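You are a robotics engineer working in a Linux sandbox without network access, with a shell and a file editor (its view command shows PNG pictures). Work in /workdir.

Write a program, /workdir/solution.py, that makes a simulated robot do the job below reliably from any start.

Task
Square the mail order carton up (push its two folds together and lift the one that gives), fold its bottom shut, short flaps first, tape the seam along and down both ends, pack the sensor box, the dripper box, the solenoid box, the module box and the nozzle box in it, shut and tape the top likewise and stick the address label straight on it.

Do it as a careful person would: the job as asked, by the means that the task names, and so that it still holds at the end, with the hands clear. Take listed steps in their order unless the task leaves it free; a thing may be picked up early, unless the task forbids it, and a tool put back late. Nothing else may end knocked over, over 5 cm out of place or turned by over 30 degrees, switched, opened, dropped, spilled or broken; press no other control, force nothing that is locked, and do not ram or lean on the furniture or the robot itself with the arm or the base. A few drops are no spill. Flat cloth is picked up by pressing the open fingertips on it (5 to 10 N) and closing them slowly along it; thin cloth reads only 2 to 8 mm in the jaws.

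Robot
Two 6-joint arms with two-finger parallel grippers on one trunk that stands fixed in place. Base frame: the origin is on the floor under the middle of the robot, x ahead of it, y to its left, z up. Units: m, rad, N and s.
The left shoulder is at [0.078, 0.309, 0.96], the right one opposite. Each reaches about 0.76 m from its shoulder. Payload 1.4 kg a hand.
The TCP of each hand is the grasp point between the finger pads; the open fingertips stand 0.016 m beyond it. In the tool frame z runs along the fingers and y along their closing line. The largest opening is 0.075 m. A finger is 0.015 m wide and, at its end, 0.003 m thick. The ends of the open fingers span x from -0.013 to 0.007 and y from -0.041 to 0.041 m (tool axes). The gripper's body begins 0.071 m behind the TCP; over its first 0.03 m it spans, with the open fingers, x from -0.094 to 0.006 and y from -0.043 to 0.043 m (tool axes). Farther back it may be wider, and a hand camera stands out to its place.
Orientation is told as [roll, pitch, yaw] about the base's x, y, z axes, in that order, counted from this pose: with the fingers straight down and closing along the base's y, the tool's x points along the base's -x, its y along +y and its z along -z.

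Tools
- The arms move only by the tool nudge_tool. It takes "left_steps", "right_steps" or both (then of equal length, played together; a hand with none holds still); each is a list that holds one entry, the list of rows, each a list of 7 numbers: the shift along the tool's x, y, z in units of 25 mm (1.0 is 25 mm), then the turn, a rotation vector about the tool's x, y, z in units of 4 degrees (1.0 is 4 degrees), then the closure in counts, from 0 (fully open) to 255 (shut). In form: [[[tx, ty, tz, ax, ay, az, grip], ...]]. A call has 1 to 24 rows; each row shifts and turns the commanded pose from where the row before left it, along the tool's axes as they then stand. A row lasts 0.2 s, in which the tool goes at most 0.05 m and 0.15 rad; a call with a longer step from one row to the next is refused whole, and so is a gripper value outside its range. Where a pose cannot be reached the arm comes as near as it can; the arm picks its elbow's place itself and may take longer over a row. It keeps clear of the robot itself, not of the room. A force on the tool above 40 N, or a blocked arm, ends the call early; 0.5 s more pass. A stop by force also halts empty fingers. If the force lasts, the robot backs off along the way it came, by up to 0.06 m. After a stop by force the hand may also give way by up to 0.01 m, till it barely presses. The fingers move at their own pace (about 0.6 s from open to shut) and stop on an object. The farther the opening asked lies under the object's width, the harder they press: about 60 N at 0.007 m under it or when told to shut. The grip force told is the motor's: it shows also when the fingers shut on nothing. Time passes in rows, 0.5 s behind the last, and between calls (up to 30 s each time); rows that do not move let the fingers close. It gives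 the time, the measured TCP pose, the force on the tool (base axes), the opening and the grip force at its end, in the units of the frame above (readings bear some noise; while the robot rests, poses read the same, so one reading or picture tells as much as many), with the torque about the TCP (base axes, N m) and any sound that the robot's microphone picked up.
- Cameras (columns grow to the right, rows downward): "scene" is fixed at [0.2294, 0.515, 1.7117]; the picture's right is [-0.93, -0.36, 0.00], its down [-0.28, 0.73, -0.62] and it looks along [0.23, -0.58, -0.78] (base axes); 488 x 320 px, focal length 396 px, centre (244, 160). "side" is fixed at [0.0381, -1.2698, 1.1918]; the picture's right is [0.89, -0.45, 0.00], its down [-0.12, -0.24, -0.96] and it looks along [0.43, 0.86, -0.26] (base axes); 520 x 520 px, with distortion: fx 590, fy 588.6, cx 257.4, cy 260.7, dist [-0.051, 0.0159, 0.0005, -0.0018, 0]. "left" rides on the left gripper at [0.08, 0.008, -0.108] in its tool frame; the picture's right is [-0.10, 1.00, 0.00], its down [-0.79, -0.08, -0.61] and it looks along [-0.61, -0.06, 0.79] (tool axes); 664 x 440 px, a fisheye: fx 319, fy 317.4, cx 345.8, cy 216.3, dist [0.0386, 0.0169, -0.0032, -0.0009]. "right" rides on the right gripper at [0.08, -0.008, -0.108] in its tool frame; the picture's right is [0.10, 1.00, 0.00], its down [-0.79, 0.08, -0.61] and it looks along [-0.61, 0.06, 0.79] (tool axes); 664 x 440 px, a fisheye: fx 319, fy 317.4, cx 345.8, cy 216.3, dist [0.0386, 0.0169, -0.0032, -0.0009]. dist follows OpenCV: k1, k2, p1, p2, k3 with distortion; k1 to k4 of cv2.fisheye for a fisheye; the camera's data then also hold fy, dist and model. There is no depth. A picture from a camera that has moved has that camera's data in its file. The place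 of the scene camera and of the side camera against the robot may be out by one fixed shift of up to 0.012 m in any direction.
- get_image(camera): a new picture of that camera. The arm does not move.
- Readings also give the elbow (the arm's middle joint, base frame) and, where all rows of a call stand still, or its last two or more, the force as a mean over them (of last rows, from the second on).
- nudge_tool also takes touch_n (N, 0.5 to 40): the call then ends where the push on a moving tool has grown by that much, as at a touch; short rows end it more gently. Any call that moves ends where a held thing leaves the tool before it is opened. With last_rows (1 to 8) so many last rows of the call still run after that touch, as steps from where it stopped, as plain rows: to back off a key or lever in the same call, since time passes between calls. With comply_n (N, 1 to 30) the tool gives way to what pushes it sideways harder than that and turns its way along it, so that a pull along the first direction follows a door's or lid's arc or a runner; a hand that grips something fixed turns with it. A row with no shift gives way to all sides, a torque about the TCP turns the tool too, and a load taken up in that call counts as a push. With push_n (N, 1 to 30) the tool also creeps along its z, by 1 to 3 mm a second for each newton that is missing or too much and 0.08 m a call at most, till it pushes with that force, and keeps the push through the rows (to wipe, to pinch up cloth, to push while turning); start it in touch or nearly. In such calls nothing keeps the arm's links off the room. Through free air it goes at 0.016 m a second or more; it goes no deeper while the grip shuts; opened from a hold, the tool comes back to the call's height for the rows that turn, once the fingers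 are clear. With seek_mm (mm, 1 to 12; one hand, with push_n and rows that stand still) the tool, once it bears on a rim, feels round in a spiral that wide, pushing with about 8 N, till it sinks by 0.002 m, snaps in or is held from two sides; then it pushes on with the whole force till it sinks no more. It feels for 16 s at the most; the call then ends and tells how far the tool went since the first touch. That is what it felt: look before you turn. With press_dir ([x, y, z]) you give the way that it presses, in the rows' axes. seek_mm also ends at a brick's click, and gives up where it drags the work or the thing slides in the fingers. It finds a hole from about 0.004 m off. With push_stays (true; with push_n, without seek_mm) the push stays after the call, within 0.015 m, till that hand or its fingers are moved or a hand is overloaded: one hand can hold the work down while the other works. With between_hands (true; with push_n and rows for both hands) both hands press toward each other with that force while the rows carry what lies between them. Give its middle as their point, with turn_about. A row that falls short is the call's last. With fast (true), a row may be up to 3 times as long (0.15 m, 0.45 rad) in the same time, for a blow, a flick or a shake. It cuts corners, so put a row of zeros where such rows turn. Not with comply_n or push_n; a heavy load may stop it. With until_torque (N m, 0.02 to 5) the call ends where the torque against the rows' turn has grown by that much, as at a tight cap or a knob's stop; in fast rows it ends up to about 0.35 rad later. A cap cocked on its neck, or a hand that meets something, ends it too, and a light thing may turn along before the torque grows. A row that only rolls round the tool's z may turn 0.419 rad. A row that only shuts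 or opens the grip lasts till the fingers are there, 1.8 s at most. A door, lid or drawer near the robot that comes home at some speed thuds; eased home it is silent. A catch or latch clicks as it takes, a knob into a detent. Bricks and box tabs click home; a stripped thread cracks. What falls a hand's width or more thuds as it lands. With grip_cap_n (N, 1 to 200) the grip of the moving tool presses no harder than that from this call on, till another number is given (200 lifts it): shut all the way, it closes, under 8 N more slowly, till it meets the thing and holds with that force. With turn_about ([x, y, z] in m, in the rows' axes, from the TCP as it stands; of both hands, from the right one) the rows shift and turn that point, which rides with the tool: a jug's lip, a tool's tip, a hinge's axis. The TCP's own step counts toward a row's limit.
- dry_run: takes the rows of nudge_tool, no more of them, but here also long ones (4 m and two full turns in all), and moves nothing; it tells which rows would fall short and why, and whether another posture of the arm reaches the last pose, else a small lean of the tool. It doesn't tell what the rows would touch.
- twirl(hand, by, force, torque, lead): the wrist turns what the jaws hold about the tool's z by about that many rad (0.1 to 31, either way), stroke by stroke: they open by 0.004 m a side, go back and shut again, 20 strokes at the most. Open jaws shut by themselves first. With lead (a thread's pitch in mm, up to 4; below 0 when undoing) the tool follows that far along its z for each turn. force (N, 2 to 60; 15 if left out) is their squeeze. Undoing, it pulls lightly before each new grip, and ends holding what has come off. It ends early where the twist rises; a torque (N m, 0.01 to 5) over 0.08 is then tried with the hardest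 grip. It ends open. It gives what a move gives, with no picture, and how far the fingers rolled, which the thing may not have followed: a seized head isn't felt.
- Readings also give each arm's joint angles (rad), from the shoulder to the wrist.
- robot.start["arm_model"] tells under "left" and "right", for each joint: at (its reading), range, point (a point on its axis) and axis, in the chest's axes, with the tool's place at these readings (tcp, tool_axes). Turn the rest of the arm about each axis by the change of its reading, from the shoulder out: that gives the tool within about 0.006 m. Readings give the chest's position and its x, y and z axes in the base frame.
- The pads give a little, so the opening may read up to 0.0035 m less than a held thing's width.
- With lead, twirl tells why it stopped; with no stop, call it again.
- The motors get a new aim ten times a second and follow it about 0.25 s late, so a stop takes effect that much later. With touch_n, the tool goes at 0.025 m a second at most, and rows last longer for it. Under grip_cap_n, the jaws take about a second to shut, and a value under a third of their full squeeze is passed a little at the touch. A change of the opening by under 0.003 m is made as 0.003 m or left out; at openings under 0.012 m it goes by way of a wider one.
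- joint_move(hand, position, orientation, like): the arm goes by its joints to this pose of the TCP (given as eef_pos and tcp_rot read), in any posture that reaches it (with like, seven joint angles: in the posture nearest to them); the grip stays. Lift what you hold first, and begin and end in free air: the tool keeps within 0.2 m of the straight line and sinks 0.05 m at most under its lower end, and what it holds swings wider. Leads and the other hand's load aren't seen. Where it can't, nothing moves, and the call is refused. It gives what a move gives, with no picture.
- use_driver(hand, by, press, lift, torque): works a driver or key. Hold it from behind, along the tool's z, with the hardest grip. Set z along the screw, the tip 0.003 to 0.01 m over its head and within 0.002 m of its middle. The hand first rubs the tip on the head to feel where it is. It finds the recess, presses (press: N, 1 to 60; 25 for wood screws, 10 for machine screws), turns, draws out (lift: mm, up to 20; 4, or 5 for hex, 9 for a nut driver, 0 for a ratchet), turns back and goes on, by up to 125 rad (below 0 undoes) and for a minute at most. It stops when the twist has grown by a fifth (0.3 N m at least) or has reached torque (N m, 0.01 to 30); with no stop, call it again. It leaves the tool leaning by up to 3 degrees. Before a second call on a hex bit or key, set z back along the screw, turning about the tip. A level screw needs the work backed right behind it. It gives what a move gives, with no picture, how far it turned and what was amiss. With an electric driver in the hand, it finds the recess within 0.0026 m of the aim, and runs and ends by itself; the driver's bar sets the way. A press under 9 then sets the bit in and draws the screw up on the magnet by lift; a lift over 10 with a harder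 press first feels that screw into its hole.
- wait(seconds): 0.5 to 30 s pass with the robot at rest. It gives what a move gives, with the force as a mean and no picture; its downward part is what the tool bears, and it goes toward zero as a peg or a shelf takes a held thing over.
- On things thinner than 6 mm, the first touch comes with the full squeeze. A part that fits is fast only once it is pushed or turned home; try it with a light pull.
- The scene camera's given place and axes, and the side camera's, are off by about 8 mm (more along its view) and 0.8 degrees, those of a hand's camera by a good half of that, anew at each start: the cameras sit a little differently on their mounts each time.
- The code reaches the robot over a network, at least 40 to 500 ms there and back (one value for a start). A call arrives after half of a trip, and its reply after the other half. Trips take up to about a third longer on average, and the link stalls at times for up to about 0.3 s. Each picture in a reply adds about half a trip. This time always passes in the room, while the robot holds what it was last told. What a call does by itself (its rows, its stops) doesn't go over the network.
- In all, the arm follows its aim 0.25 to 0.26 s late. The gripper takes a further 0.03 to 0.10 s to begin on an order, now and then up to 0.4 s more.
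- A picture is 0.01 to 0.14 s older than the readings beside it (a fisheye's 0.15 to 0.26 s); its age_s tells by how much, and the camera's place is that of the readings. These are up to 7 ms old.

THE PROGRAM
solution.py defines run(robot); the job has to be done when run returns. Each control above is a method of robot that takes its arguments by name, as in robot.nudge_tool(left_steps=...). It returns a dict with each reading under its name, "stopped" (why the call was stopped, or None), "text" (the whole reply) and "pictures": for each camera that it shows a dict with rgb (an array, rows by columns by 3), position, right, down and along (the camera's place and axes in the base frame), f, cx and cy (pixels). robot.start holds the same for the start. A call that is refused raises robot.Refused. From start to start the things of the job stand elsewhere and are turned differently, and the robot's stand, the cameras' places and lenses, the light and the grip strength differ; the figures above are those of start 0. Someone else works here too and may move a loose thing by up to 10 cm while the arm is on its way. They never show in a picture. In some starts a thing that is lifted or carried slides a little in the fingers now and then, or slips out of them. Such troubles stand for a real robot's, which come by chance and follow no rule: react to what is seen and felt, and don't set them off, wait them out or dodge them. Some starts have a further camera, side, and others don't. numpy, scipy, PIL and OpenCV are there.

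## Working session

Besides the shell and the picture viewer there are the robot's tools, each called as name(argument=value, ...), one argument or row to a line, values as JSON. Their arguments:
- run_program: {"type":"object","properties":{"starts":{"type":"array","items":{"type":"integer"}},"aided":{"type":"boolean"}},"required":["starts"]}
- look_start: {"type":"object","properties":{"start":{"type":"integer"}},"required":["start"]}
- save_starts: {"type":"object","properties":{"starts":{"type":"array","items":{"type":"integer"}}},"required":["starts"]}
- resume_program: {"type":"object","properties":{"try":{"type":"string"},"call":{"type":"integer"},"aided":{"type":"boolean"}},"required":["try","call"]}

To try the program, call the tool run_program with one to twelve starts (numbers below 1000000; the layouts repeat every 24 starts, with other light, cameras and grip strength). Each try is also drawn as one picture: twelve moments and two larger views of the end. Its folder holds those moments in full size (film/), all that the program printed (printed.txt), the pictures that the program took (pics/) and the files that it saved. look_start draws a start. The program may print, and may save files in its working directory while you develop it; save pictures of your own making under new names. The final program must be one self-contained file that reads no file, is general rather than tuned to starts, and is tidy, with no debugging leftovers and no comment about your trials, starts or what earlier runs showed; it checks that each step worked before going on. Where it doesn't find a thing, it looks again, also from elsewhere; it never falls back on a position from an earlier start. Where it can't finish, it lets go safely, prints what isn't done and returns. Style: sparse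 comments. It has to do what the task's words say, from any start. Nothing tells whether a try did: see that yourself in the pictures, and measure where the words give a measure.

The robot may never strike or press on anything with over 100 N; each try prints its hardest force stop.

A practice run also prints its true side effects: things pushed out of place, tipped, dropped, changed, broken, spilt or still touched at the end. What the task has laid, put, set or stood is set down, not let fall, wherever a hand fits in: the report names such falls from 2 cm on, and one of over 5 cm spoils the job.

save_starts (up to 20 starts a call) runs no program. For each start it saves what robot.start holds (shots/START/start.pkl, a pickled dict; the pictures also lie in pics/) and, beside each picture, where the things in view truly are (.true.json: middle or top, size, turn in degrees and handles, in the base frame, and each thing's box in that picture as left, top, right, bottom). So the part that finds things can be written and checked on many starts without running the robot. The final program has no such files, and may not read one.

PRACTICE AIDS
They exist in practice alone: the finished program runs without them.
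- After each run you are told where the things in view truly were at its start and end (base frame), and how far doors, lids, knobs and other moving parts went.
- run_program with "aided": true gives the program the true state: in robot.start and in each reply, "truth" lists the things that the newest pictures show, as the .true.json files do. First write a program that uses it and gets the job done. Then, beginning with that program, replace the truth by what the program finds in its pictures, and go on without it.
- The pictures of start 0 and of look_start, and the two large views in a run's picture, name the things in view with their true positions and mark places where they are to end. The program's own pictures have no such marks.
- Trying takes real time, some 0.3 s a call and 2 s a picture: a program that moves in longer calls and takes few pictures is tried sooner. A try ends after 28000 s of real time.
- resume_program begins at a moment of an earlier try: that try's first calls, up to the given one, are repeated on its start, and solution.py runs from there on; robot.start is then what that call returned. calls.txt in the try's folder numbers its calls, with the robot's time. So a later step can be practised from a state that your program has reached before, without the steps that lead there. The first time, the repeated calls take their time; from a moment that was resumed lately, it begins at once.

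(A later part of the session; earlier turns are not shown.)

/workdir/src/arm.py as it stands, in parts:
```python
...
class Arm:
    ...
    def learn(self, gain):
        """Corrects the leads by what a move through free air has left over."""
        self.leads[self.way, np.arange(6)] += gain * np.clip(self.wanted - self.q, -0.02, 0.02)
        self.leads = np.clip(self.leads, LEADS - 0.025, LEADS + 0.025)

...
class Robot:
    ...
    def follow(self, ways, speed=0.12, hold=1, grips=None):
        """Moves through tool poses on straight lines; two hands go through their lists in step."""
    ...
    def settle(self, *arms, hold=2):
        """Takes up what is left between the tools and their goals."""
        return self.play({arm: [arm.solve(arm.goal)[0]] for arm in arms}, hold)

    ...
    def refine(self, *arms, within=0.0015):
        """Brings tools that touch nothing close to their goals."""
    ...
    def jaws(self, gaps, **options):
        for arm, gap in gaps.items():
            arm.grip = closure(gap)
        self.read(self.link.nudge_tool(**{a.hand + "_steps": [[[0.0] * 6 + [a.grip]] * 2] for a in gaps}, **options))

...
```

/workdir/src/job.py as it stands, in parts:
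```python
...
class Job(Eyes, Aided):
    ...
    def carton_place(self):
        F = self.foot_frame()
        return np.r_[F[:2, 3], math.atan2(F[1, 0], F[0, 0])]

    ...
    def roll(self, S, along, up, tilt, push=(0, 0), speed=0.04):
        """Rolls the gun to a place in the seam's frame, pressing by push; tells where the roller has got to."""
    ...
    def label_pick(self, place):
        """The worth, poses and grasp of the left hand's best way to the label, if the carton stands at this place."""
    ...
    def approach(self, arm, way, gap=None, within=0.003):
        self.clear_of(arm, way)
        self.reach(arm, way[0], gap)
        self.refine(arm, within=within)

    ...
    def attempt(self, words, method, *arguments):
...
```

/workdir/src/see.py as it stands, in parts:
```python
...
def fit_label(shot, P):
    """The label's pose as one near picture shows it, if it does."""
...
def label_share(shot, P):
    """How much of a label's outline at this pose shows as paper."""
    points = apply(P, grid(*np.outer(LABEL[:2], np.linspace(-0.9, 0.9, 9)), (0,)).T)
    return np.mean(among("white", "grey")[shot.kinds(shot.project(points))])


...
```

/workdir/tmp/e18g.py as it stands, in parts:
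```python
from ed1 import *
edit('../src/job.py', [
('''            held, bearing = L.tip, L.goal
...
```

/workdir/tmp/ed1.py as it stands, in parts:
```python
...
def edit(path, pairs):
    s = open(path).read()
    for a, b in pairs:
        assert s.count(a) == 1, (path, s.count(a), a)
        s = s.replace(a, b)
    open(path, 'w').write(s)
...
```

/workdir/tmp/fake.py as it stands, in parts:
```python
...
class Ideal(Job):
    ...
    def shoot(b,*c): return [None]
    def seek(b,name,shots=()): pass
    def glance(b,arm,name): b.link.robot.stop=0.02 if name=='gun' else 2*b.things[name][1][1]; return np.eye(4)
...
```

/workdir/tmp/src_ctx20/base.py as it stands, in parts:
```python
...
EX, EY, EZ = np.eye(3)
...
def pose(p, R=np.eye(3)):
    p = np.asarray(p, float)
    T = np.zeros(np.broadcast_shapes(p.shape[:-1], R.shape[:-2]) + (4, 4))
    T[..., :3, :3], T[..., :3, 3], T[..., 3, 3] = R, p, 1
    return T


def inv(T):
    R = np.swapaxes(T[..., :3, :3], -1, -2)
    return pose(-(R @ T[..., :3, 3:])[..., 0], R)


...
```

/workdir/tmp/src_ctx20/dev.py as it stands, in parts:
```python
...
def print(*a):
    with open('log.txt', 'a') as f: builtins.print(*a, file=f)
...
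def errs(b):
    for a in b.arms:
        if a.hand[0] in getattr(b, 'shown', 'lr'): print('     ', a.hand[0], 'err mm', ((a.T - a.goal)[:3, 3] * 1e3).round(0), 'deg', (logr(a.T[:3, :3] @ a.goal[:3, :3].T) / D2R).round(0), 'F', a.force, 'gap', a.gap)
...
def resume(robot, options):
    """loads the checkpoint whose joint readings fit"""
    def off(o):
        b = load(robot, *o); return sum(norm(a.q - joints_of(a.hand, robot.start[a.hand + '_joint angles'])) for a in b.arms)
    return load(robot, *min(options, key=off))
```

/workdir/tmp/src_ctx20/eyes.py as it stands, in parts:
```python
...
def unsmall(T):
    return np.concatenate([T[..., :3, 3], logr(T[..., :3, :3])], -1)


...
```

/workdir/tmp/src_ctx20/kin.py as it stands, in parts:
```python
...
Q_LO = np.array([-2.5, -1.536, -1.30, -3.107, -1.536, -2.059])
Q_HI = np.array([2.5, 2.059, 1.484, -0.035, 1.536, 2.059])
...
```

View /workdir/tmp/o.png

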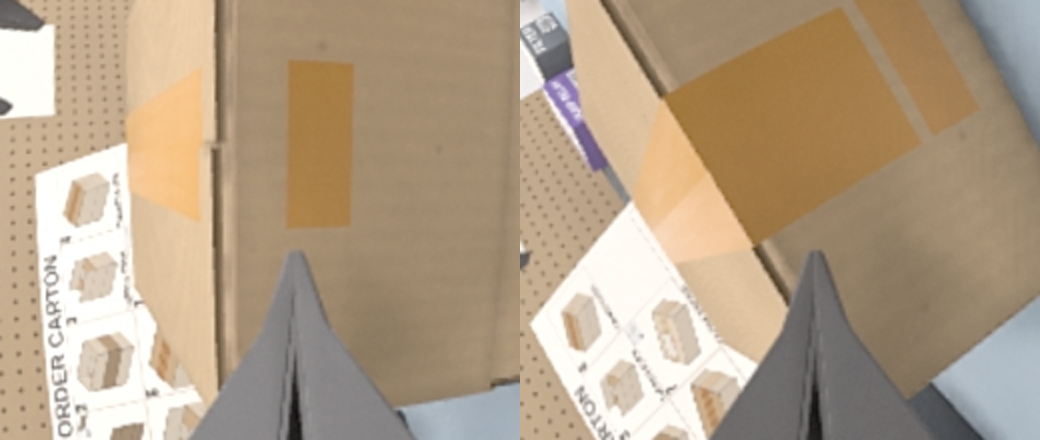

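```bash
cd /workdir && sed -n '/def seam_frame/,/def press_top/p;/def roller(/,/def box_grasps/p' src/job.py; sed -n '/^def tape_contrast/,/^def /p' src/see.py; cat tmp/rl.py | cut -c1-200; python3 tmp/rl.py 101_start77 | cut -c1-900;  python3 tmp/rl.py 101_start72 | cut -c1-900
```

```text
    def seam_frame(self):
        """Frame on the middle of the shut flaps: x along the seam toward the left, z up."""
        M = self.carton.middle
        yaw = wrap(math.atan2(M[1, 1], M[0, 1]) - 2.1, math.pi) + 2.1
        return pose([*M[:2, 3], M[2, 3] + HIGH_LONG + CARD / 2], rz(yaw))

    def rolling(self, S, along, up, tilt):
        """The tool's pose with the gun's roller at this place in the seam's frame."""
        c, s = math.cos(tilt * D2R), math.sin(tilt * D2R)
        A = np.array([[s, -c, 0], [0, 0, 1], [-c, -s, 0]])
        return S @ pose(np.array([along, 0, up]) - A @ ROLLER, A) @ (self.grasp if self.right.holds else TAPING_GRASP)

    def press_top(self, options, gap, partner, cost, force=20, check=False):
    def roller(self, S):
        return apply(inv(S) @ self.right.T @ inv(self.grasp), ROLLER)

    def roll(self, S, along, up, tilt, push=(0, 0), speed=0.04):
        """Rolls the gun to a place in the seam's frame, pressing by push; tells where the roller has got to."""
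        R = self.right
        R.push = S[:3, :3] @ [push[0], 0, push[1]]
        self.follow({R: pose(self.drift * S[:3, 1]) @ self.rolling(S, along, up, tilt)}, speed)
        at = self.roller(S)
        self.drift = np.clip(self.drift - 0.5 * at[1], -0.012, 0.012)
        print('      roll', np.round([along * 1e3, up * 1e3, tilt]), push, '->', (at * 1e3).round(), felt(R) @ S[:3, :3] // 0.5 / 2)  #dev
        return at[0], at[2]

    def start_tape(self, S):
        """Lays the tape up the near end and over the edge, while the left hand holds the flaps down."""
        R, r, end = self.right, ROLLER_R, LONG / 2 + CARD
        self.reach(R, self.rolling(S, -end - r - 0.035, -0.05, -10), hold=2)
        self.check_gun()
        R.point, self.drift = apply(inv(self.grasp), ROLLER), 0.0
        self.follow({R: self.rolling(S, -end - r - 0.03, -0.05, -10)}, 0.06)
        partner = R.solve(np.array([self.rolling(S, a, r, -10) for a in (-end, -0.08, -0.035)]))[0]
        along, lean, twist, flip = grid((0.02, 0.035, 0.05), np.arange(-30, 61, 10) * D2R, np.arange(-20, 21, 10) * D2R, (1, -1))
        A = rz(twist) @ frame(ry(lean) @ -EZ, y=flip[:, None] * EY)
        self.press_top(S @ tip_pose(np.outer(along, EX), A), 0.075, partner, np.abs(twist) + 0.5 * np.abs(lean - 0.3) + 5 * along, check=True)
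        self.refine(R, within=0.003)
        self.heard.clear()
        self.roll(S, -end - r, -0.05, -10)
        wall = self.roll(S, -end - r, -0.05, -10, (7, 0))[0]
        self.roll(S, -end - r, -0.026, -10, (7, 0))
        if "rip" not in self.heard:
            self.roll(S, -end - r - 0.04, -0.026, -10)
            self.lift_off(self.left)
            raise Failed("the tape doesn't take")
        for up in (-0.01, *np.arange(-0.002, 0.04, 0.005)):
            along = self.roll(S, wall, up, -10, (5, 1))[0]
            if along > wall + r + 0.005:
                break
        R.goal = pose(self.drift * S[:3, 1]) @ self.rolling(S, along, r, -10)
        for along in np.linspace(max(along, wall + 0.03) + 0.01, -0.04, 3):
            if self.roll(S, along, r, -10, (1, -8))[1] < 0:
                raise Failed("the tape gun has slipped off the top")

    def end_tape(self, S):
        L, R, r, end = self.left, self.right, ROLLER_R, LONG / 2 + CARD
        self.lift_off(L)
        self.park(L)
        for along, tilt in ((0, -20), (0.045, -33), (0.085, -45)):
            top = self.roll(S, along, r, tilt, (1, -8))[1]
        partner = R.solve(np.array([self.rolling(S, *p) for p in ((0.09, r, -45), (end + r, -0.05, -48), (end + r, -0.04, -15))]))[0]
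        self.brace(partner)
        for along in np.arange(end - 0.01, end + 0.04, 0.007):
            if self.roll(S, along, r, -48, (1, -6))[1] < top - r:
                break
        self.roll(S, end + r, top - r - 0.016, -48, (0, -1))
        self.heard.clear()
        for down in np.arange(0.018, 0.06, 0.008):
            if self.roll(S, end + r, top - r - down, -48, (-7, -1))[1] < -0.04 or "snap" in self.heard:
                break
        tilt = -48
        while "snap" not in self.heard and tilt < -8:
            tilt += 8
            self.roll(S, end + max(r, 0.025 * math.sin((tilt + 64) * D2R)), -0.046, tilt, (-5, 0))
        for along, up in ((0.03, -0.045), (0.04, 0), (0.02, 0.05)):
            self.roll(S, end + r + along, up, tilt)
        R.push, R.point = None, TIP * EZ
        self.lift_off(L)

    def can_tape(self):
        r, end = ROLLER_R, LONG / 2 + CARD
        steps = (-end - r - 0.03, -0.05, -10), (-end, 0.03, -10), (0.085, r, -45), (end + r, -0.05, -48), (end + r, -0.045, -15)
        return self.stands_at(TAPING, 3) and self.right.solve(np.array([self.rolling(self.seam_frame(), *step) for step in steps]))[1].min() > 0.05

    def tape_shows(self):
        """Looks at both ends of the shut carton; tells whether tape shows on both and on both halves of the seam."""
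        S, end = self.seam_frame(), LONG / 2 + CARD
        for arm in self.arms:
            target = apply(S, [arm.side * end, 0, -0.02])
            self.view_along(arm, target, -arm.side * S[:3, 0], (0.18, 0.24, 0.3), (20, 30, 40, 50, 60), "looking at the tape")
        shots = self.shoot(*self.arms, "scene")
        patches = [((side * end,), -np.linspace(0.015, 0.035, 5), side * EX) for side in (-1, 1)]
        patches += [(side * np.linspace(0.01, 0.11, 11), (0,), EZ) for side in (-1, 1)]
        contrasts = [max(tape_contrast(shot, S, *patch) for shot in shots) for patch in patches]
        print('tape contrasts', np.round(contrasts, 2))  #dev
        return min(contrasts) > 0.08

    def tape(self):
        self.park(self.left)
        self.take_gun(self.things["gun"][0], TAPING_GRASP)
        self.see_carton()
        S = self.seam_frame()
        self.start_tape(S)
        self.aid_note('mid tape')  #dev
        self.end_tape(S)
        self.strips += 1
        self.park(self.left)
        self.put_gun(self.gun_spot)
        self.carton = self.carton.but(taped=self.taped + 1)
        try:
            self.see_carton()
            self.tag = 'tape ends'  #dev
            if not self.tape_shows() and self.strips < 3:
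                raise Failed("the tape doesn't show all along the seam and down both ends")
        except Failed:
            self.carton = self.carton.but(taped=self.taped - 1)
            raise
        self.strips, self.long_flaps_shut = 0, False

    def box_grasps(self, name):
def tape_contrast(shot, S, along, up, normal):
    """How much the seam's band differs from the card beside it on a patch of the shut carton; 0 where that isn't in view."""
    x, z, y = grid(along, up, (-0.042, -0.035, -0.01, 0, 0.01, 0.035, 0.042))
    points, band = apply(S, np.c_[x, y, z]), np.abs(y) < 0.02
    uv = shot.project(points)
    seen = ~among("dark", "hidden")[shot.kinds(uv)] & (unit(shot.T[:3, 3] - points) @ S[:3, :3] @ normal > 0.15)
    if min((seen & band).sum(), (seen & ~band).sum()) < 6:
        return 0.0
    tone = shot.sample(shot.tone, uv)[0]
    return norm(np.median(tone[seen & band], 0) - np.median(tone[seen & ~band], 0))
import re,sys
for a in sys.argv[1:]:
    out=''; on=False
    for l in open(f'/workdir/runs/{a}/log.txt').read().split('\n'):
        if '== tape' in l: out+='\n%s: '%a; on=True
        elif '==' in l: on=False
        if not on: continue
        m=re.search(r'roll \[ *(-?\d+)\. +(-?\d+)\. +(-?\d+)\.\] \((-?\d+), (-?\d+)\) -> \[ *(-?\d+)\. +(-?\d+)\. +(-?\d+)\.\]',l)
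        if m: g=m.groups(); out+=' %s,%s>%s,%s'%(g[0],g[1],g[5],g[7])
        if 'heard' in l: out+=' '+''.join(w.strip()[0].upper() for w in l.split('heard:')[1].split(','))
        if 'mid tape' in l: out+='\n      '
    print(out)

101_start77:  -134,-50>-137,-48 R -134,-50>-133,-54 R -134,-26>-134,-24 R -133,-10>-106,6 -93,11>-69,6 R -66,11>-51,6 R -40,11>-26,6
       RR 0,11>17,6 RR 45,11>60,4 RR 85,11>97,4 114,11>134,-48 134,-23>138,-38 SR 134,-25>128,-25 164,-45>164,-50 175,0>175,12 154,50>158,62 S
101_start77:  -134,-50>-135,-51 R -134,-50>-133,-51 R -134,-26>-132,-23 -133,-10>-123,5 R -133,-2>-105,7 R -93,11>-66,9 -67,11>-47,8 R -40,11>-24,7
       R 0,11>21,7 RR 45,11>60,6 RR 85,11>93,5 R 114,11>134,-44 134,-22>138,-42 R 134,-24>130,-29 R 134,-32>129,-47 RS 134,-46>129,-32 164,-45>162,-39 175,0>175,12 154,50>158,60

101_start72:  -134,-50>-136,-50 R -134,-50>-135,-49 R -134,-26>-134,-34 R -135,-10>-133,-14 R -135,-2>-123,8 -135,3>-84,8 R -74,11>-60,10 R -57,11>-55,10 R -40,11>-35,10
       RR 0,11>8,10 RR 45,11>53,9 RR 85,11>90,8 R 114,11>119,7 121,11>137,-36 134,-19>135,-31 R 134,-21>128,-24 134,-29>128,-34 R 134,-37>128,-43 RS 134,-46>129,-39 164,-45>163,-54 175,0>173,-1 154,50>155,51
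101_start72:  -134,-50>-137,-48 R -134,-50>-135,-47 R -134,-26>-134,-28 R -135,-10>-133,-12 R -135,-2>-129,3 R -135,3>-99,7 -89,11>-59,9 -65,11>-49,9 R -40,11>-27,9
       R 0,11>15,11 RR 45,11>56,10 RR 85,11>95,9 R 114,11>137,-50 134,-18>139,-34 R 134,-20>126,-24 134,-28>126,-39 R 134,-36>126,-46 RS 134,-46>126,-34 164,-45>165,-38 175,0>174,1 154,50>156,51
```

```bash
cd /workdir; python3 tmp/rl.py $(ls runs | grep "^101_\|^098_") | grep "^   " | sed 's/.* 85,11>//; s/164,-45[^A-Z]*/|/; s/175,0>[-0-9,]*//; s/154,50>[-0-9,]*//; s/ R / /g; s/ RR / /g; s/134,-[0-9]*>//g; s/1[0-9][0-9],11>/T/g' | cut -c1-120
```

```text
94,8 T120,7 T138,-22 138,-32 132,-28 130,-40 S 130,-33 |
97,9 T121,7 T139,-40 139,-33 133,-25 132,-41 S 131,-34 |
90,9 T118,9 T138,-28 138,-30 133,-21 132,-34 132,-41 RS 132,-34 |
87,9 T116,8 T139,-17 136,-33 132,-30 132,-38 132,-45 RS 132,-36 |
90,5 T119,4 T137,-28 136,-32 130,-31 131,-37 131,-45 RS 132,-38 |
86,7 T116,6 T138,-22 136,-34 133,-31 132,-38 132,-46 131,-29 137,-46>131,-26 S 140,-46>133,-28 |
89,8 T119,8 T138,-25 137,-32 131,-26 131,-38 130,-45 RS 130,-34 |
92,7 T134,-37 139,-35 129,-21 128,-41 S 128,-31 |
90,9 T118,9 T142,-22 137,-33 133,-24 132,-40 132,-38 132,-52 RS 132,-38 |
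90,10 T126,9 T143,-29 139,-32 134,-20 134,-37 134,-45 RS 134,-29 |
87,7 T116,8 T136,-21 136,-31 129,-25 129,-37 128,-39 128,-51 S 127,-42 |
85,7 T111,8 T142,-25 133,-35 127,-21 127,-41 RS 128,-36 |
89,9 T120,7 T139,-20 137,-22 132,-15 131,-29 131,-36 131,-44 RS 134,-38 |
91,14 T116,11 T143,-26 139,-29 135,-26 135,-31 135,-38 134,-46 S 136,-43 |
93,5 T118,3 T136,-31 137,-39 126,-27 125,-45 125,-29 S 137,-46>126,-29 |
88,3 T114,4 T135,-14 136,-44 131,-31 129,-53 RS 129,-34 |
91,8 T113,6 T137,-34 134,-43 127,-29 RSR 127,-53 |S 
92,4 T134,-36 139,-34 129,-26 127,-39 127,-41 S 129,-38 |
94,9 T115,8 T146,-32 137,-35 129,-24 128,-40 127,-32 SR 137,-46>127,-29 S |
92,6 T129,-1 T137,-32 135,-36 131,-25 129,-42 S 131,-34 |
88,7 T117,7 T138,-19 136,-36 132,-26 132,-43 RS 132,-35 |
97,7 T136,-33 141,-34 131,-24 130,-39 130,-40 130,-54 129,-30 S 137,-46>130,-26 |
93,6 T137,-40 141,-35 130,-24 129,-40 129,-48 129,-32 137,-46>129,-31 S 140,-46>130,-29 |
90,8 T119,7 T137,-36 135,-31 128,-24 128,-34 128,-43 RS 129,-39 |
95,9 T137,-50 139,-34 126,-24 126,-39 126,-46 RS 126,-34 |
92,6 T118,6 T138,-20 137,-35 132,-27 132,-44 RS 132,-32 |
87,8 T116,7 T136,-19 134,-30 130,-23 130,-41 S 131,-35 |
94,9 T117,7 T137,-36 135,-31 130,-22 129,-37 129,-36 129,-51 129,-31 S 137,-46>131,-29 |
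92,8 T137,-39 135,-35 129,-22 129,-36 129,-42 130,-27 137,-46>131,-26 S 140,-46>132,-24 |
89,6 T120,6 T137,-25 136,-30 129,-27 130,-36 130,-42 S 131,-40 |
90,9 T120,10 T139,-25 139,-31 134,-22 133,-37 133,-44 RS 132,-30 |
97,4 T134,-48 138,-38 SR 128,-25 |S
93,5 T134,-44 138,-42 130,-29 129,-47 RS 129,-32 |
89,6 R T118,6 T140,-11 139,-37 134,-35 135,-42 S 133,-34 |
83,8 T111,7 T121,8 T141,-25 137,-37 134,-34 128,-42 S 127,-33 |
86,6 T130,-10 136,-28 126,-25 122,-35 122,-41 RS 121,-36 |
87,12 T117,12 T142,-39 139,-33 130,-22 130,-38 129,-46 RS 128,-34 |
93,7 T122,6 T142,-25 140,-28 132,-20 132,-32 132,-40 132,-47 RS 133,-35 |
89,10 T121,8 T140,-19 138,-21 135,-11 133,-27 133,-34 133,-43 133,-29 SR 137,-46>134,-27 S |
95,10 T118,8 T139,-26 139,-31 135,-21 135,-33 134,-41 136,-29 SRS 137,-46>136,-27 |
95,12 T119,10 T143,-43 138,-30 135,-24 134,-34 134,-42 RS 135,-31 |
90,8 T119,8 T140,-13 139,-29 135,-18 134,-33 134,-33 133,-49 RS 134,-36 |
96,8 T134,-7 140,-35 132,-35 131,-41 130,-30 SRS 137,-46>130,-29 |
92,5 T133,-33 138,-31 129,-18 129,-38 129,-40 130,-57 RS 129,-33 |
90,6 T133,-7 138,-33 124,-32 123,-37 124,-45 S 122,-35 |
96,1 T135,-36 142,-38 133,-28 131,-44 S 130,-34 |
94,3 T135,-17 142,-41 133,-35 133,-48 RS 132,-36 |
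```

```bash
cd /workdir/tmp && python3 - <<'E'
from ed1 import *
edit('../src/job.py',[('''        for along, tilt in ((0, -20), (0.045, -33), (0.085, -45)):
            top = self.roll(S, along, r, tilt, (1, -8))[1]
''','''        for along, tilt in ((0, -20), (0.042, -34), (0.08, -48)):
            at, top = self.roll(S, along, r, tilt, (1, -8))
'''),
('''        for along in np.arange(end - 0.01, end + 0.04, 0.007):
            if self.roll(S, along, r, -48, (1, -6))[1] < top - r:
                break
        self.roll(S, end + r, top - r - 0.016, -48, (0, -1))
        self.heard.clear()
        for down in np.arange(0.018, 0.06, 0.008):
            if self.roll(S, end + r, top - r - down, -48, (-7, -1))[1] < -0.04 or "snap" in self.heard:
                break
''','''        while at < end - 0.012 and along < end + 0.02:
            along += min(end - 0.007 - at, 0.016)
            at = self.roll(S, along, r, -48, (1, -7))[0]
        up = top - r
        while (above := self.roll(S, end + r + 0.001, up, -48)[1] - top + r + 0.018) > 0.003 and up > -0.04:
            up -= min(above, 0.009)
        self.heard.clear()
        for up in np.arange(up - 0.004, -0.06, -0.008):
            if self.roll(S, end + r, up, -48, (-7, -1))[1] < -0.044 or "snap" in self.heard:
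                break
'''),
('(0.085, r, -45), (end + r, -0.05, -48), (end + r, -0.045, -15)','(0.08, r, -48), (end + r, -0.05, -48), (end + r, -0.045, -15)'),
('((0.09, r, -45), (end + r, -0.05, -48)','((0.09, r, -48), (end + r, -0.05, -48)'),
('''        patches = [((side * end,), -np.linspace(0.015, 0.035, 5), side * EX) for side in (-1, 1)]''',
'''        patches = [((side * end,), -down - np.arange(3) * 0.003, side * EX) for side in (-1, 1) for down in (0.009, 0.018, 0.027)]''')])
E
cd .. && cat > exp42.py <<'E'

def probe(b):
    L = b.left
    b.seek("feeder")
    worth, pick, grasp = b.label_pick(b.carton_place())
    planned = b.things["feeder"][0]
    b.approach(L, pick[::-1], 0.03, 0.002); errs(b)
    b.glance(L, "feeder")
    P = fit_label(*b.shoot(L), b.things["feeder"][0])
    print('label fit', (unsmall(inv(b.things["feeder"][0]) @ P) * 1e3).round())
    pick = P @ inv(planned) @ pick
    b.follow({L: pick[0]}, 0.08); errs(b)
    b.refine(L, within=0.002); errs(b); print(L.q, Q_LO, Q_HI)
    for more in (0.012, 0.008, 0.004, 0):
        print('depth', 14 + more * 1e3)
        b.follow({L: pose(more * P[:3, 0]) @ pick[1]}, 0.04); errs(b)
        for _ in range(3):
            if L.miss > 0.002: L.learn(0.8); b.settle(L, hold=1); errs(b); print('       ', L.wanted - L.q, L.way)
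        b.shoot(L)
        b.jaws({L: 0}, grip_cap_n=20); errs(b); b.shoot(L, 'scene')
        if L.gap < 0.0012: break
        b.jaws({L: 0.03})
    b.follow({L: pick[2:]}, 0.05)
    print('label left on feeder', [label_share(shot, P).round(2) for shot in b.shoot(L)])

def run(robot):
    b = resume(robot, [(98, 52, '879'), (101, 75, '903')]); b.shown = 'l'
    b.attempt('take the label', probe, b)
E
./mk.sh exp42.py
```

```text
(no output)
```

resume_program(
  try="101_start75",
  call=903,
  aided=true,
)

```text
start 75: the program ran to its end; ended at 1956 s after 28 calls; force stops 0; side effects: none; picture: runs/102_start75/film.png
truly, at the start (base frame, m): mail order carton middle [0.53, -0.245, 0.742], turned -90.0 degrees; sensor box middle [0.587, 0.0, 0.76], turned -88.0 degrees; mail order carton inside top [0.485, -0.245, 0.828], turned -90.0 degrees; dripper box middle [0.639, 0.126, 0.757], turned -41.0 degrees; solenoid box middle [0.43, 0.147, 0.76], turned -106.0 degrees; module box middle [0.412, -0.013, 0.756], turned 79.0 degrees; nozzle box middle [0.539, 0.147, 0.755], turned 47.0 degrees; address label middle [0.705, -0.005, 0.815], turned -90.0 degrees; mail order carton left bottom flap middle [0.44, -0.21, 0.749], turned to 0.0 degrees (shut 90.0, open 0.0); mail order carton front bottom flap middle [0.436, -0.245, 0.742], turned to 0.0 degrees (shut 90.0, open 0.0); mail order carton left wall middle [0.53, -0.21, 0.749], turned to 2.0 degrees (shut 90.0, open 0.0); mail order carton back bottom flap middle [0.436, -0.415, 0.752], turned to 0.0 degrees (shut 90.0, open 0.0); mail order carton left top flap middle [0.62, -0.21, 0.749], turned to 0.0 degrees (shut 90.0, open 0.0); mail order carton front top flap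 middle [0.624, -0.245, 0.742], turned to 0.0 degrees (shut 90.0, open 0.0); mail order carton right bottom flap middle [0.44, -0.45, 0.745], turned to -0.0 degrees (shut 90.0, open 0.0); mail order carton back wall middle [0.53, -0.415, 0.752], turned to 178.0 degrees (shut 90.0, open 0.0)
truly, at the end (base frame, m): mail order carton middle [0.513, -0.056, 0.792], turned -34.0 degrees; sensor box middle [0.505, -0.193, 0.767], turned -37.0 degrees; mail order carton inside top [0.465, -0.128, 0.748], turned -34.0 degrees; dripper box middle [0.508, -0.191, 0.805], turned -36.0 degrees; solenoid box middle [0.557, -0.143, 0.799], turned -36.0 degrees; module box middle [0.559, -0.148, 0.763], turned 145.0 degrees; nozzle box middle [0.489, -0.101, 0.759], turned -35.0 degrees; address label middle [0.705, -0.005, 0.815], turned -90.0 degrees; label feeder middle [0.731, -0.005, 0.777], turned -90.0 degrees; mail order carton front top flap middle [0.489, -0.092, 0.843], turned to 90.3 degrees (shut 90.0, open 0.0); mail order carton right top flap middle [0.53, -0.171, 0.839], turned to 90.0 degrees (shut 90.0, open 0.0); mail order carton right wall middle [0.566, -0.195, 0.792], turned to 90.5 degrees (shut 90.0, open 0.0); mail order carton front bottom flap middle [0.489, -0.092, 0.742], turned to 90.0 degrees (shut 90.0, open 0.0); mail order carton right bottom flap middle [0.53, -0.171, 0.745], turned to 89.7 degrees (shut 90.0, open 0.0); mail order carton back top flap middle [0.439, -0.163, 0.843], turned to 90.2 degrees (shut 90.0, open 0.0); mail order carton left top flap middle [0.398, -0.084, 0.834], turned to 96.5 degrees (shut 90.0, open 0.0)
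truly, parts that move: mail order carton left bottom flap turns from 90 (shut) to 0 (open) degrees: 0 at the start, 0 to 155.1 on the way, 89.7 at the end; mail order carton front bottom flap turns from 90 (shut) to 0 (open) degrees: 0 at the start, -1.9 to 90.4 on the way, 90 at the end; mail order carton left wall turns from 90 (shut) to 0 (open) degrees: 2 at the start, 2 to 92.7 on the way, 90.5 at the end; mail order carton back bottom flap turns from 90 (shut) to 0 (open) degrees: 0 at the start, -2.5 to 90.3 on the way, 90 at the end; mail order carton left top flap turns from 90 (shut) to 0 (open) degrees: 0 at the start, -0.2 to 160 on the way, 96.5 at the end; mail order carton front top flap turns from 90 (shut) to 0 (open) degrees: 0 at the start, -0.5 to 90.3 on the way, 90.3 at the end; mail order carton right bottom flap turns from 90 (shut) to 0 (open) degrees: -0 at the start, -0 to 146 on the way, 89.7 at the end; mail order carton back wall turns from 90 (shut) to 0 (open) degrees: 178 at the start, 45 to 178 on the way, 89.5 at the end
```

```bash
cd /workdir && grep -v TEXT runs/102_start75/log.txt | sed 's/  */ /g' | cut -c1-200
```

```text
[903 0s] == take the label
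 [909] seek feeder [ 0.703 -0.012 0.815] | share 0.76 err 1 mm 5 deg
label [ 0.46 -0.13 -0.59] 0.89 0.0 29.999999999999996 -1.0
 l err mm [3. 1. 2.] deg [-0. -0. 0.] F [-7.3 5.9 -0.4] gap 0.03
 [918] glance feeder [ 0.703 -0.012 0.815] | share 1.03 err 2 mm 1 deg moved 1
label fit [-4. -2. 4. 0. 0. -7.]
 l err mm [-1. 1. -7.] deg [0. 1. 0.] F [0.5 0. 1.3] gap 0.03
 l err mm [ 2. -0. 1.] deg [ 0. 0. -0.] F [ 6.6 -4.2 -2.1] gap 0.03
[-0.618 0.857 0.024 -1.913 -0.569 -1.808] [-2.5 -1.536 -1.3 -3.107 -1.536 -2.059] [ 2.5 2.059 1.484 -0.035 1.536 2.059]
depth 26.0
 l err mm [ 2. -3. 9.] deg [-0. -1. -0.] F [-7.5 4.6 1.7] gap 0.03
 l err mm [ 2. -3. 8.] deg [-1. -1. -0.] F [ 0.4 -2. 3.2] gap 0.03
 [ 0.002 0.005 0.004 0.014 0. -0.002] [ 1 1 1 -1 1 1]
 l err mm [ 2. -4. 8.] deg [-1. -1. -0.] F [ 0.2 -1.6 3.8] gap 0.03
 [ 0.002 0.005 0.004 0.013 -0.002 0. ] [1 1 1 1 1 1]
 l err mm [ 1. -3. 7.] deg [-1. -1. -0.] F [-0.8 -0.7 4.3] gap 0.0298
 [ 0.002 0.003 0.004 0.011 -0.002 0.001] [1 1 1 1 1 1]
 l err mm [-2. -1. -5.] deg [ 0. 0. -0.] F [-0.4 0.1 4.3] gap 0.0
label left on feeder [np.float64(1.0)]
```

```bash
cd /workdir && ls && wc -l src/*.py && cat mk.sh
```

```text
bench.py
bench.sh
exp1.py
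exp10.py
exp11.py
exp12.py
exp13.py
exp14.py
exp15.py
exp16.py
exp17.py
exp18.py
exp19.py
exp2.py
exp20.py
exp21.py
exp22.py
exp23.py
exp24.py
exp25.py
exp26.py
exp27.py
exp28.py
exp29.py
exp3.py
exp30.py
exp31.py
exp32.py
exp33.py
exp34.py
exp35.py
exp36.py
exp37.py
exp38.py
exp39.py
exp4.py
exp40.py
exp41.py
exp42.py
exp5.py
exp6.py
exp7.py
exp8.py
exp9.py
fk.sh
last.sh
lg.sh
log.txt
mk.sh
mont.py
op.sh
ov.sh
pics
runs
shots
solution.py
src
start0
tmp
    78 src/aid.py
   412 src/arm.py
    93 src/base.py
    52 src/cam.py
    91 src/carton.py
    96 src/dev.py
   312 src/eyes.py
  1201 src/job.py
    68 src/kin.py
   383 src/see.py
  2786 total
#!/bin/bash
cd /workdir; cat src/base.py src/kin.py src/cam.py src/carton.py src/see.py src/arm.py src/eyes.py src/aid.py src/job.py src/dev.py $1 > solution.py; python3 -c "import solution"
```

```bash
cd /workdir && grep -n "def " src/job.py | head -150
```

```text
19:def on_table(place):
23:def standing(place):
29:def floor_frame(carton):
35:def end_walls(F):
39:def over_slot(F, T):
45:def gun_grasp(tilt, flip):
54:    def __init__(self, link):
62:    def taped(self):
65:    def flat_plan(self):
84:    def place_flat(self, place):
111:    def pin_way(self, c):
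128:    def pin_layer(self, way):
141:    def fold_way(self, c, angles, gap, partner):
156:    def square(self):
193:    def pinch(self, arm, force):
197:    def carry_way(self, flaps, choices):
217:    def carry(self, arm, way, load=None):
239:    def slide(self, start, target, flaps):
247:    def slide_carton(self, target):
252:    def tumble(self, start, turn, target):
260:    def stand_up(self, end, place):
272:    def tip_way(self, arm, tips, normals, states, touched, partner, what, broadside=np.zeros(3)):
281:    def flap_way(self, arm, wall, states, offs, partner, along):
288:    def by_side(self, walls):
291:    def crease_way(self, wall, holder=None):
314:    def break_crease(self, wall, holder=None):
343:    def press_flaps(self, walls, lasts, force, aside=0.0):
367:    def let_go(self, ways):
372:    def shut_short_flaps(self):
378:    def latch_short_flaps(self):
389:    def shut_long_flaps(self):
395:    def reach_both(self, goals, gap=None):
402:    def foot_frame(self):
407:    def carton_place(self):
411:    def wall_way(self, arm, frames, high, offs, what):
429:    def herd(self, start, target):
449:    def lay_down(self):
478:    def gun_ways(self, gun, grasp):
482:    def rate_gun(self, guns, cost):
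490:    def gun_picks(self):
496:    def take_gun(self, gun, grasp):
510:    def hold_gun(self, grasp):
516:    def check_gun(self):
528:    def put_gun(self, gun):
540:    def move_gun(self, spots, cost):
552:    def gun_is_ready(self):
556:    def stage_gun(self):
572:    def return_gun(self):
578:    def seam_frame(self):
584:    def rolling(self, S, along, up, tilt):
590:    def press_top(self, options, gap, partner, cost, force=20, check=False):
614:    def brace(self, partner, force=20):
622:    def lift_off(self, arm, height=0.06):
626:    def roller(self, S):
629:    def roll(self, S, along, up, tilt, push=(0, 0), speed=0.04):
639:    def start_tape(self, S):
668:    def end_tape(self, S):
695:    def can_tape(self):
700:    def tape_shows(self):
713:    def tape(self):
735:    def box_grasps(self, name):
745:    def box_balls(self, name, grasp):
751:    def rate_grasps(self, arm, name, T, carton=None):
758:    def take_box(self, arm, name, P, grasp):
771:    def slot_grasps(self, name, carton):
780:    def slot(self, name, carton):
785:    def free_spots(self, name):
808:    def restage(self, name):
830:    def box_lane(self, name):
844:    def drag_box(self, name, lane):
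863:    def set_down(self, arm):
878:    def packing_grasp(self, name, carton):
885:    def in_the_way(self, name):
890:    def work_zone(self):
895:    def clear_work_zone(self):
903:    def slot_way(self, name, grasp):
919:    def pack_box(self, name):
945:    def label_spot(self):
949:    def label_way(self, spot, grasp):
955:    def label_pick(self, place):
970:    def take_label(self):
1009:    def stick_label(self):
1045:    def clear_of(self, arm, way):
1050:    def approach(self, arm, way, gap=None, within=0.003):
1055:    def back_off(self, arm):
1077:    def track_down(self, name):
1086:    def recover(self):
1103:    def stands_at(self, place, slack=1):
1106:    def opening_step(self):
1116:    def closing_step(self, end):
1133:    def next_step(self):
1174:    def attempt(self, words, method, *arguments):
1183:    def work(self):
```

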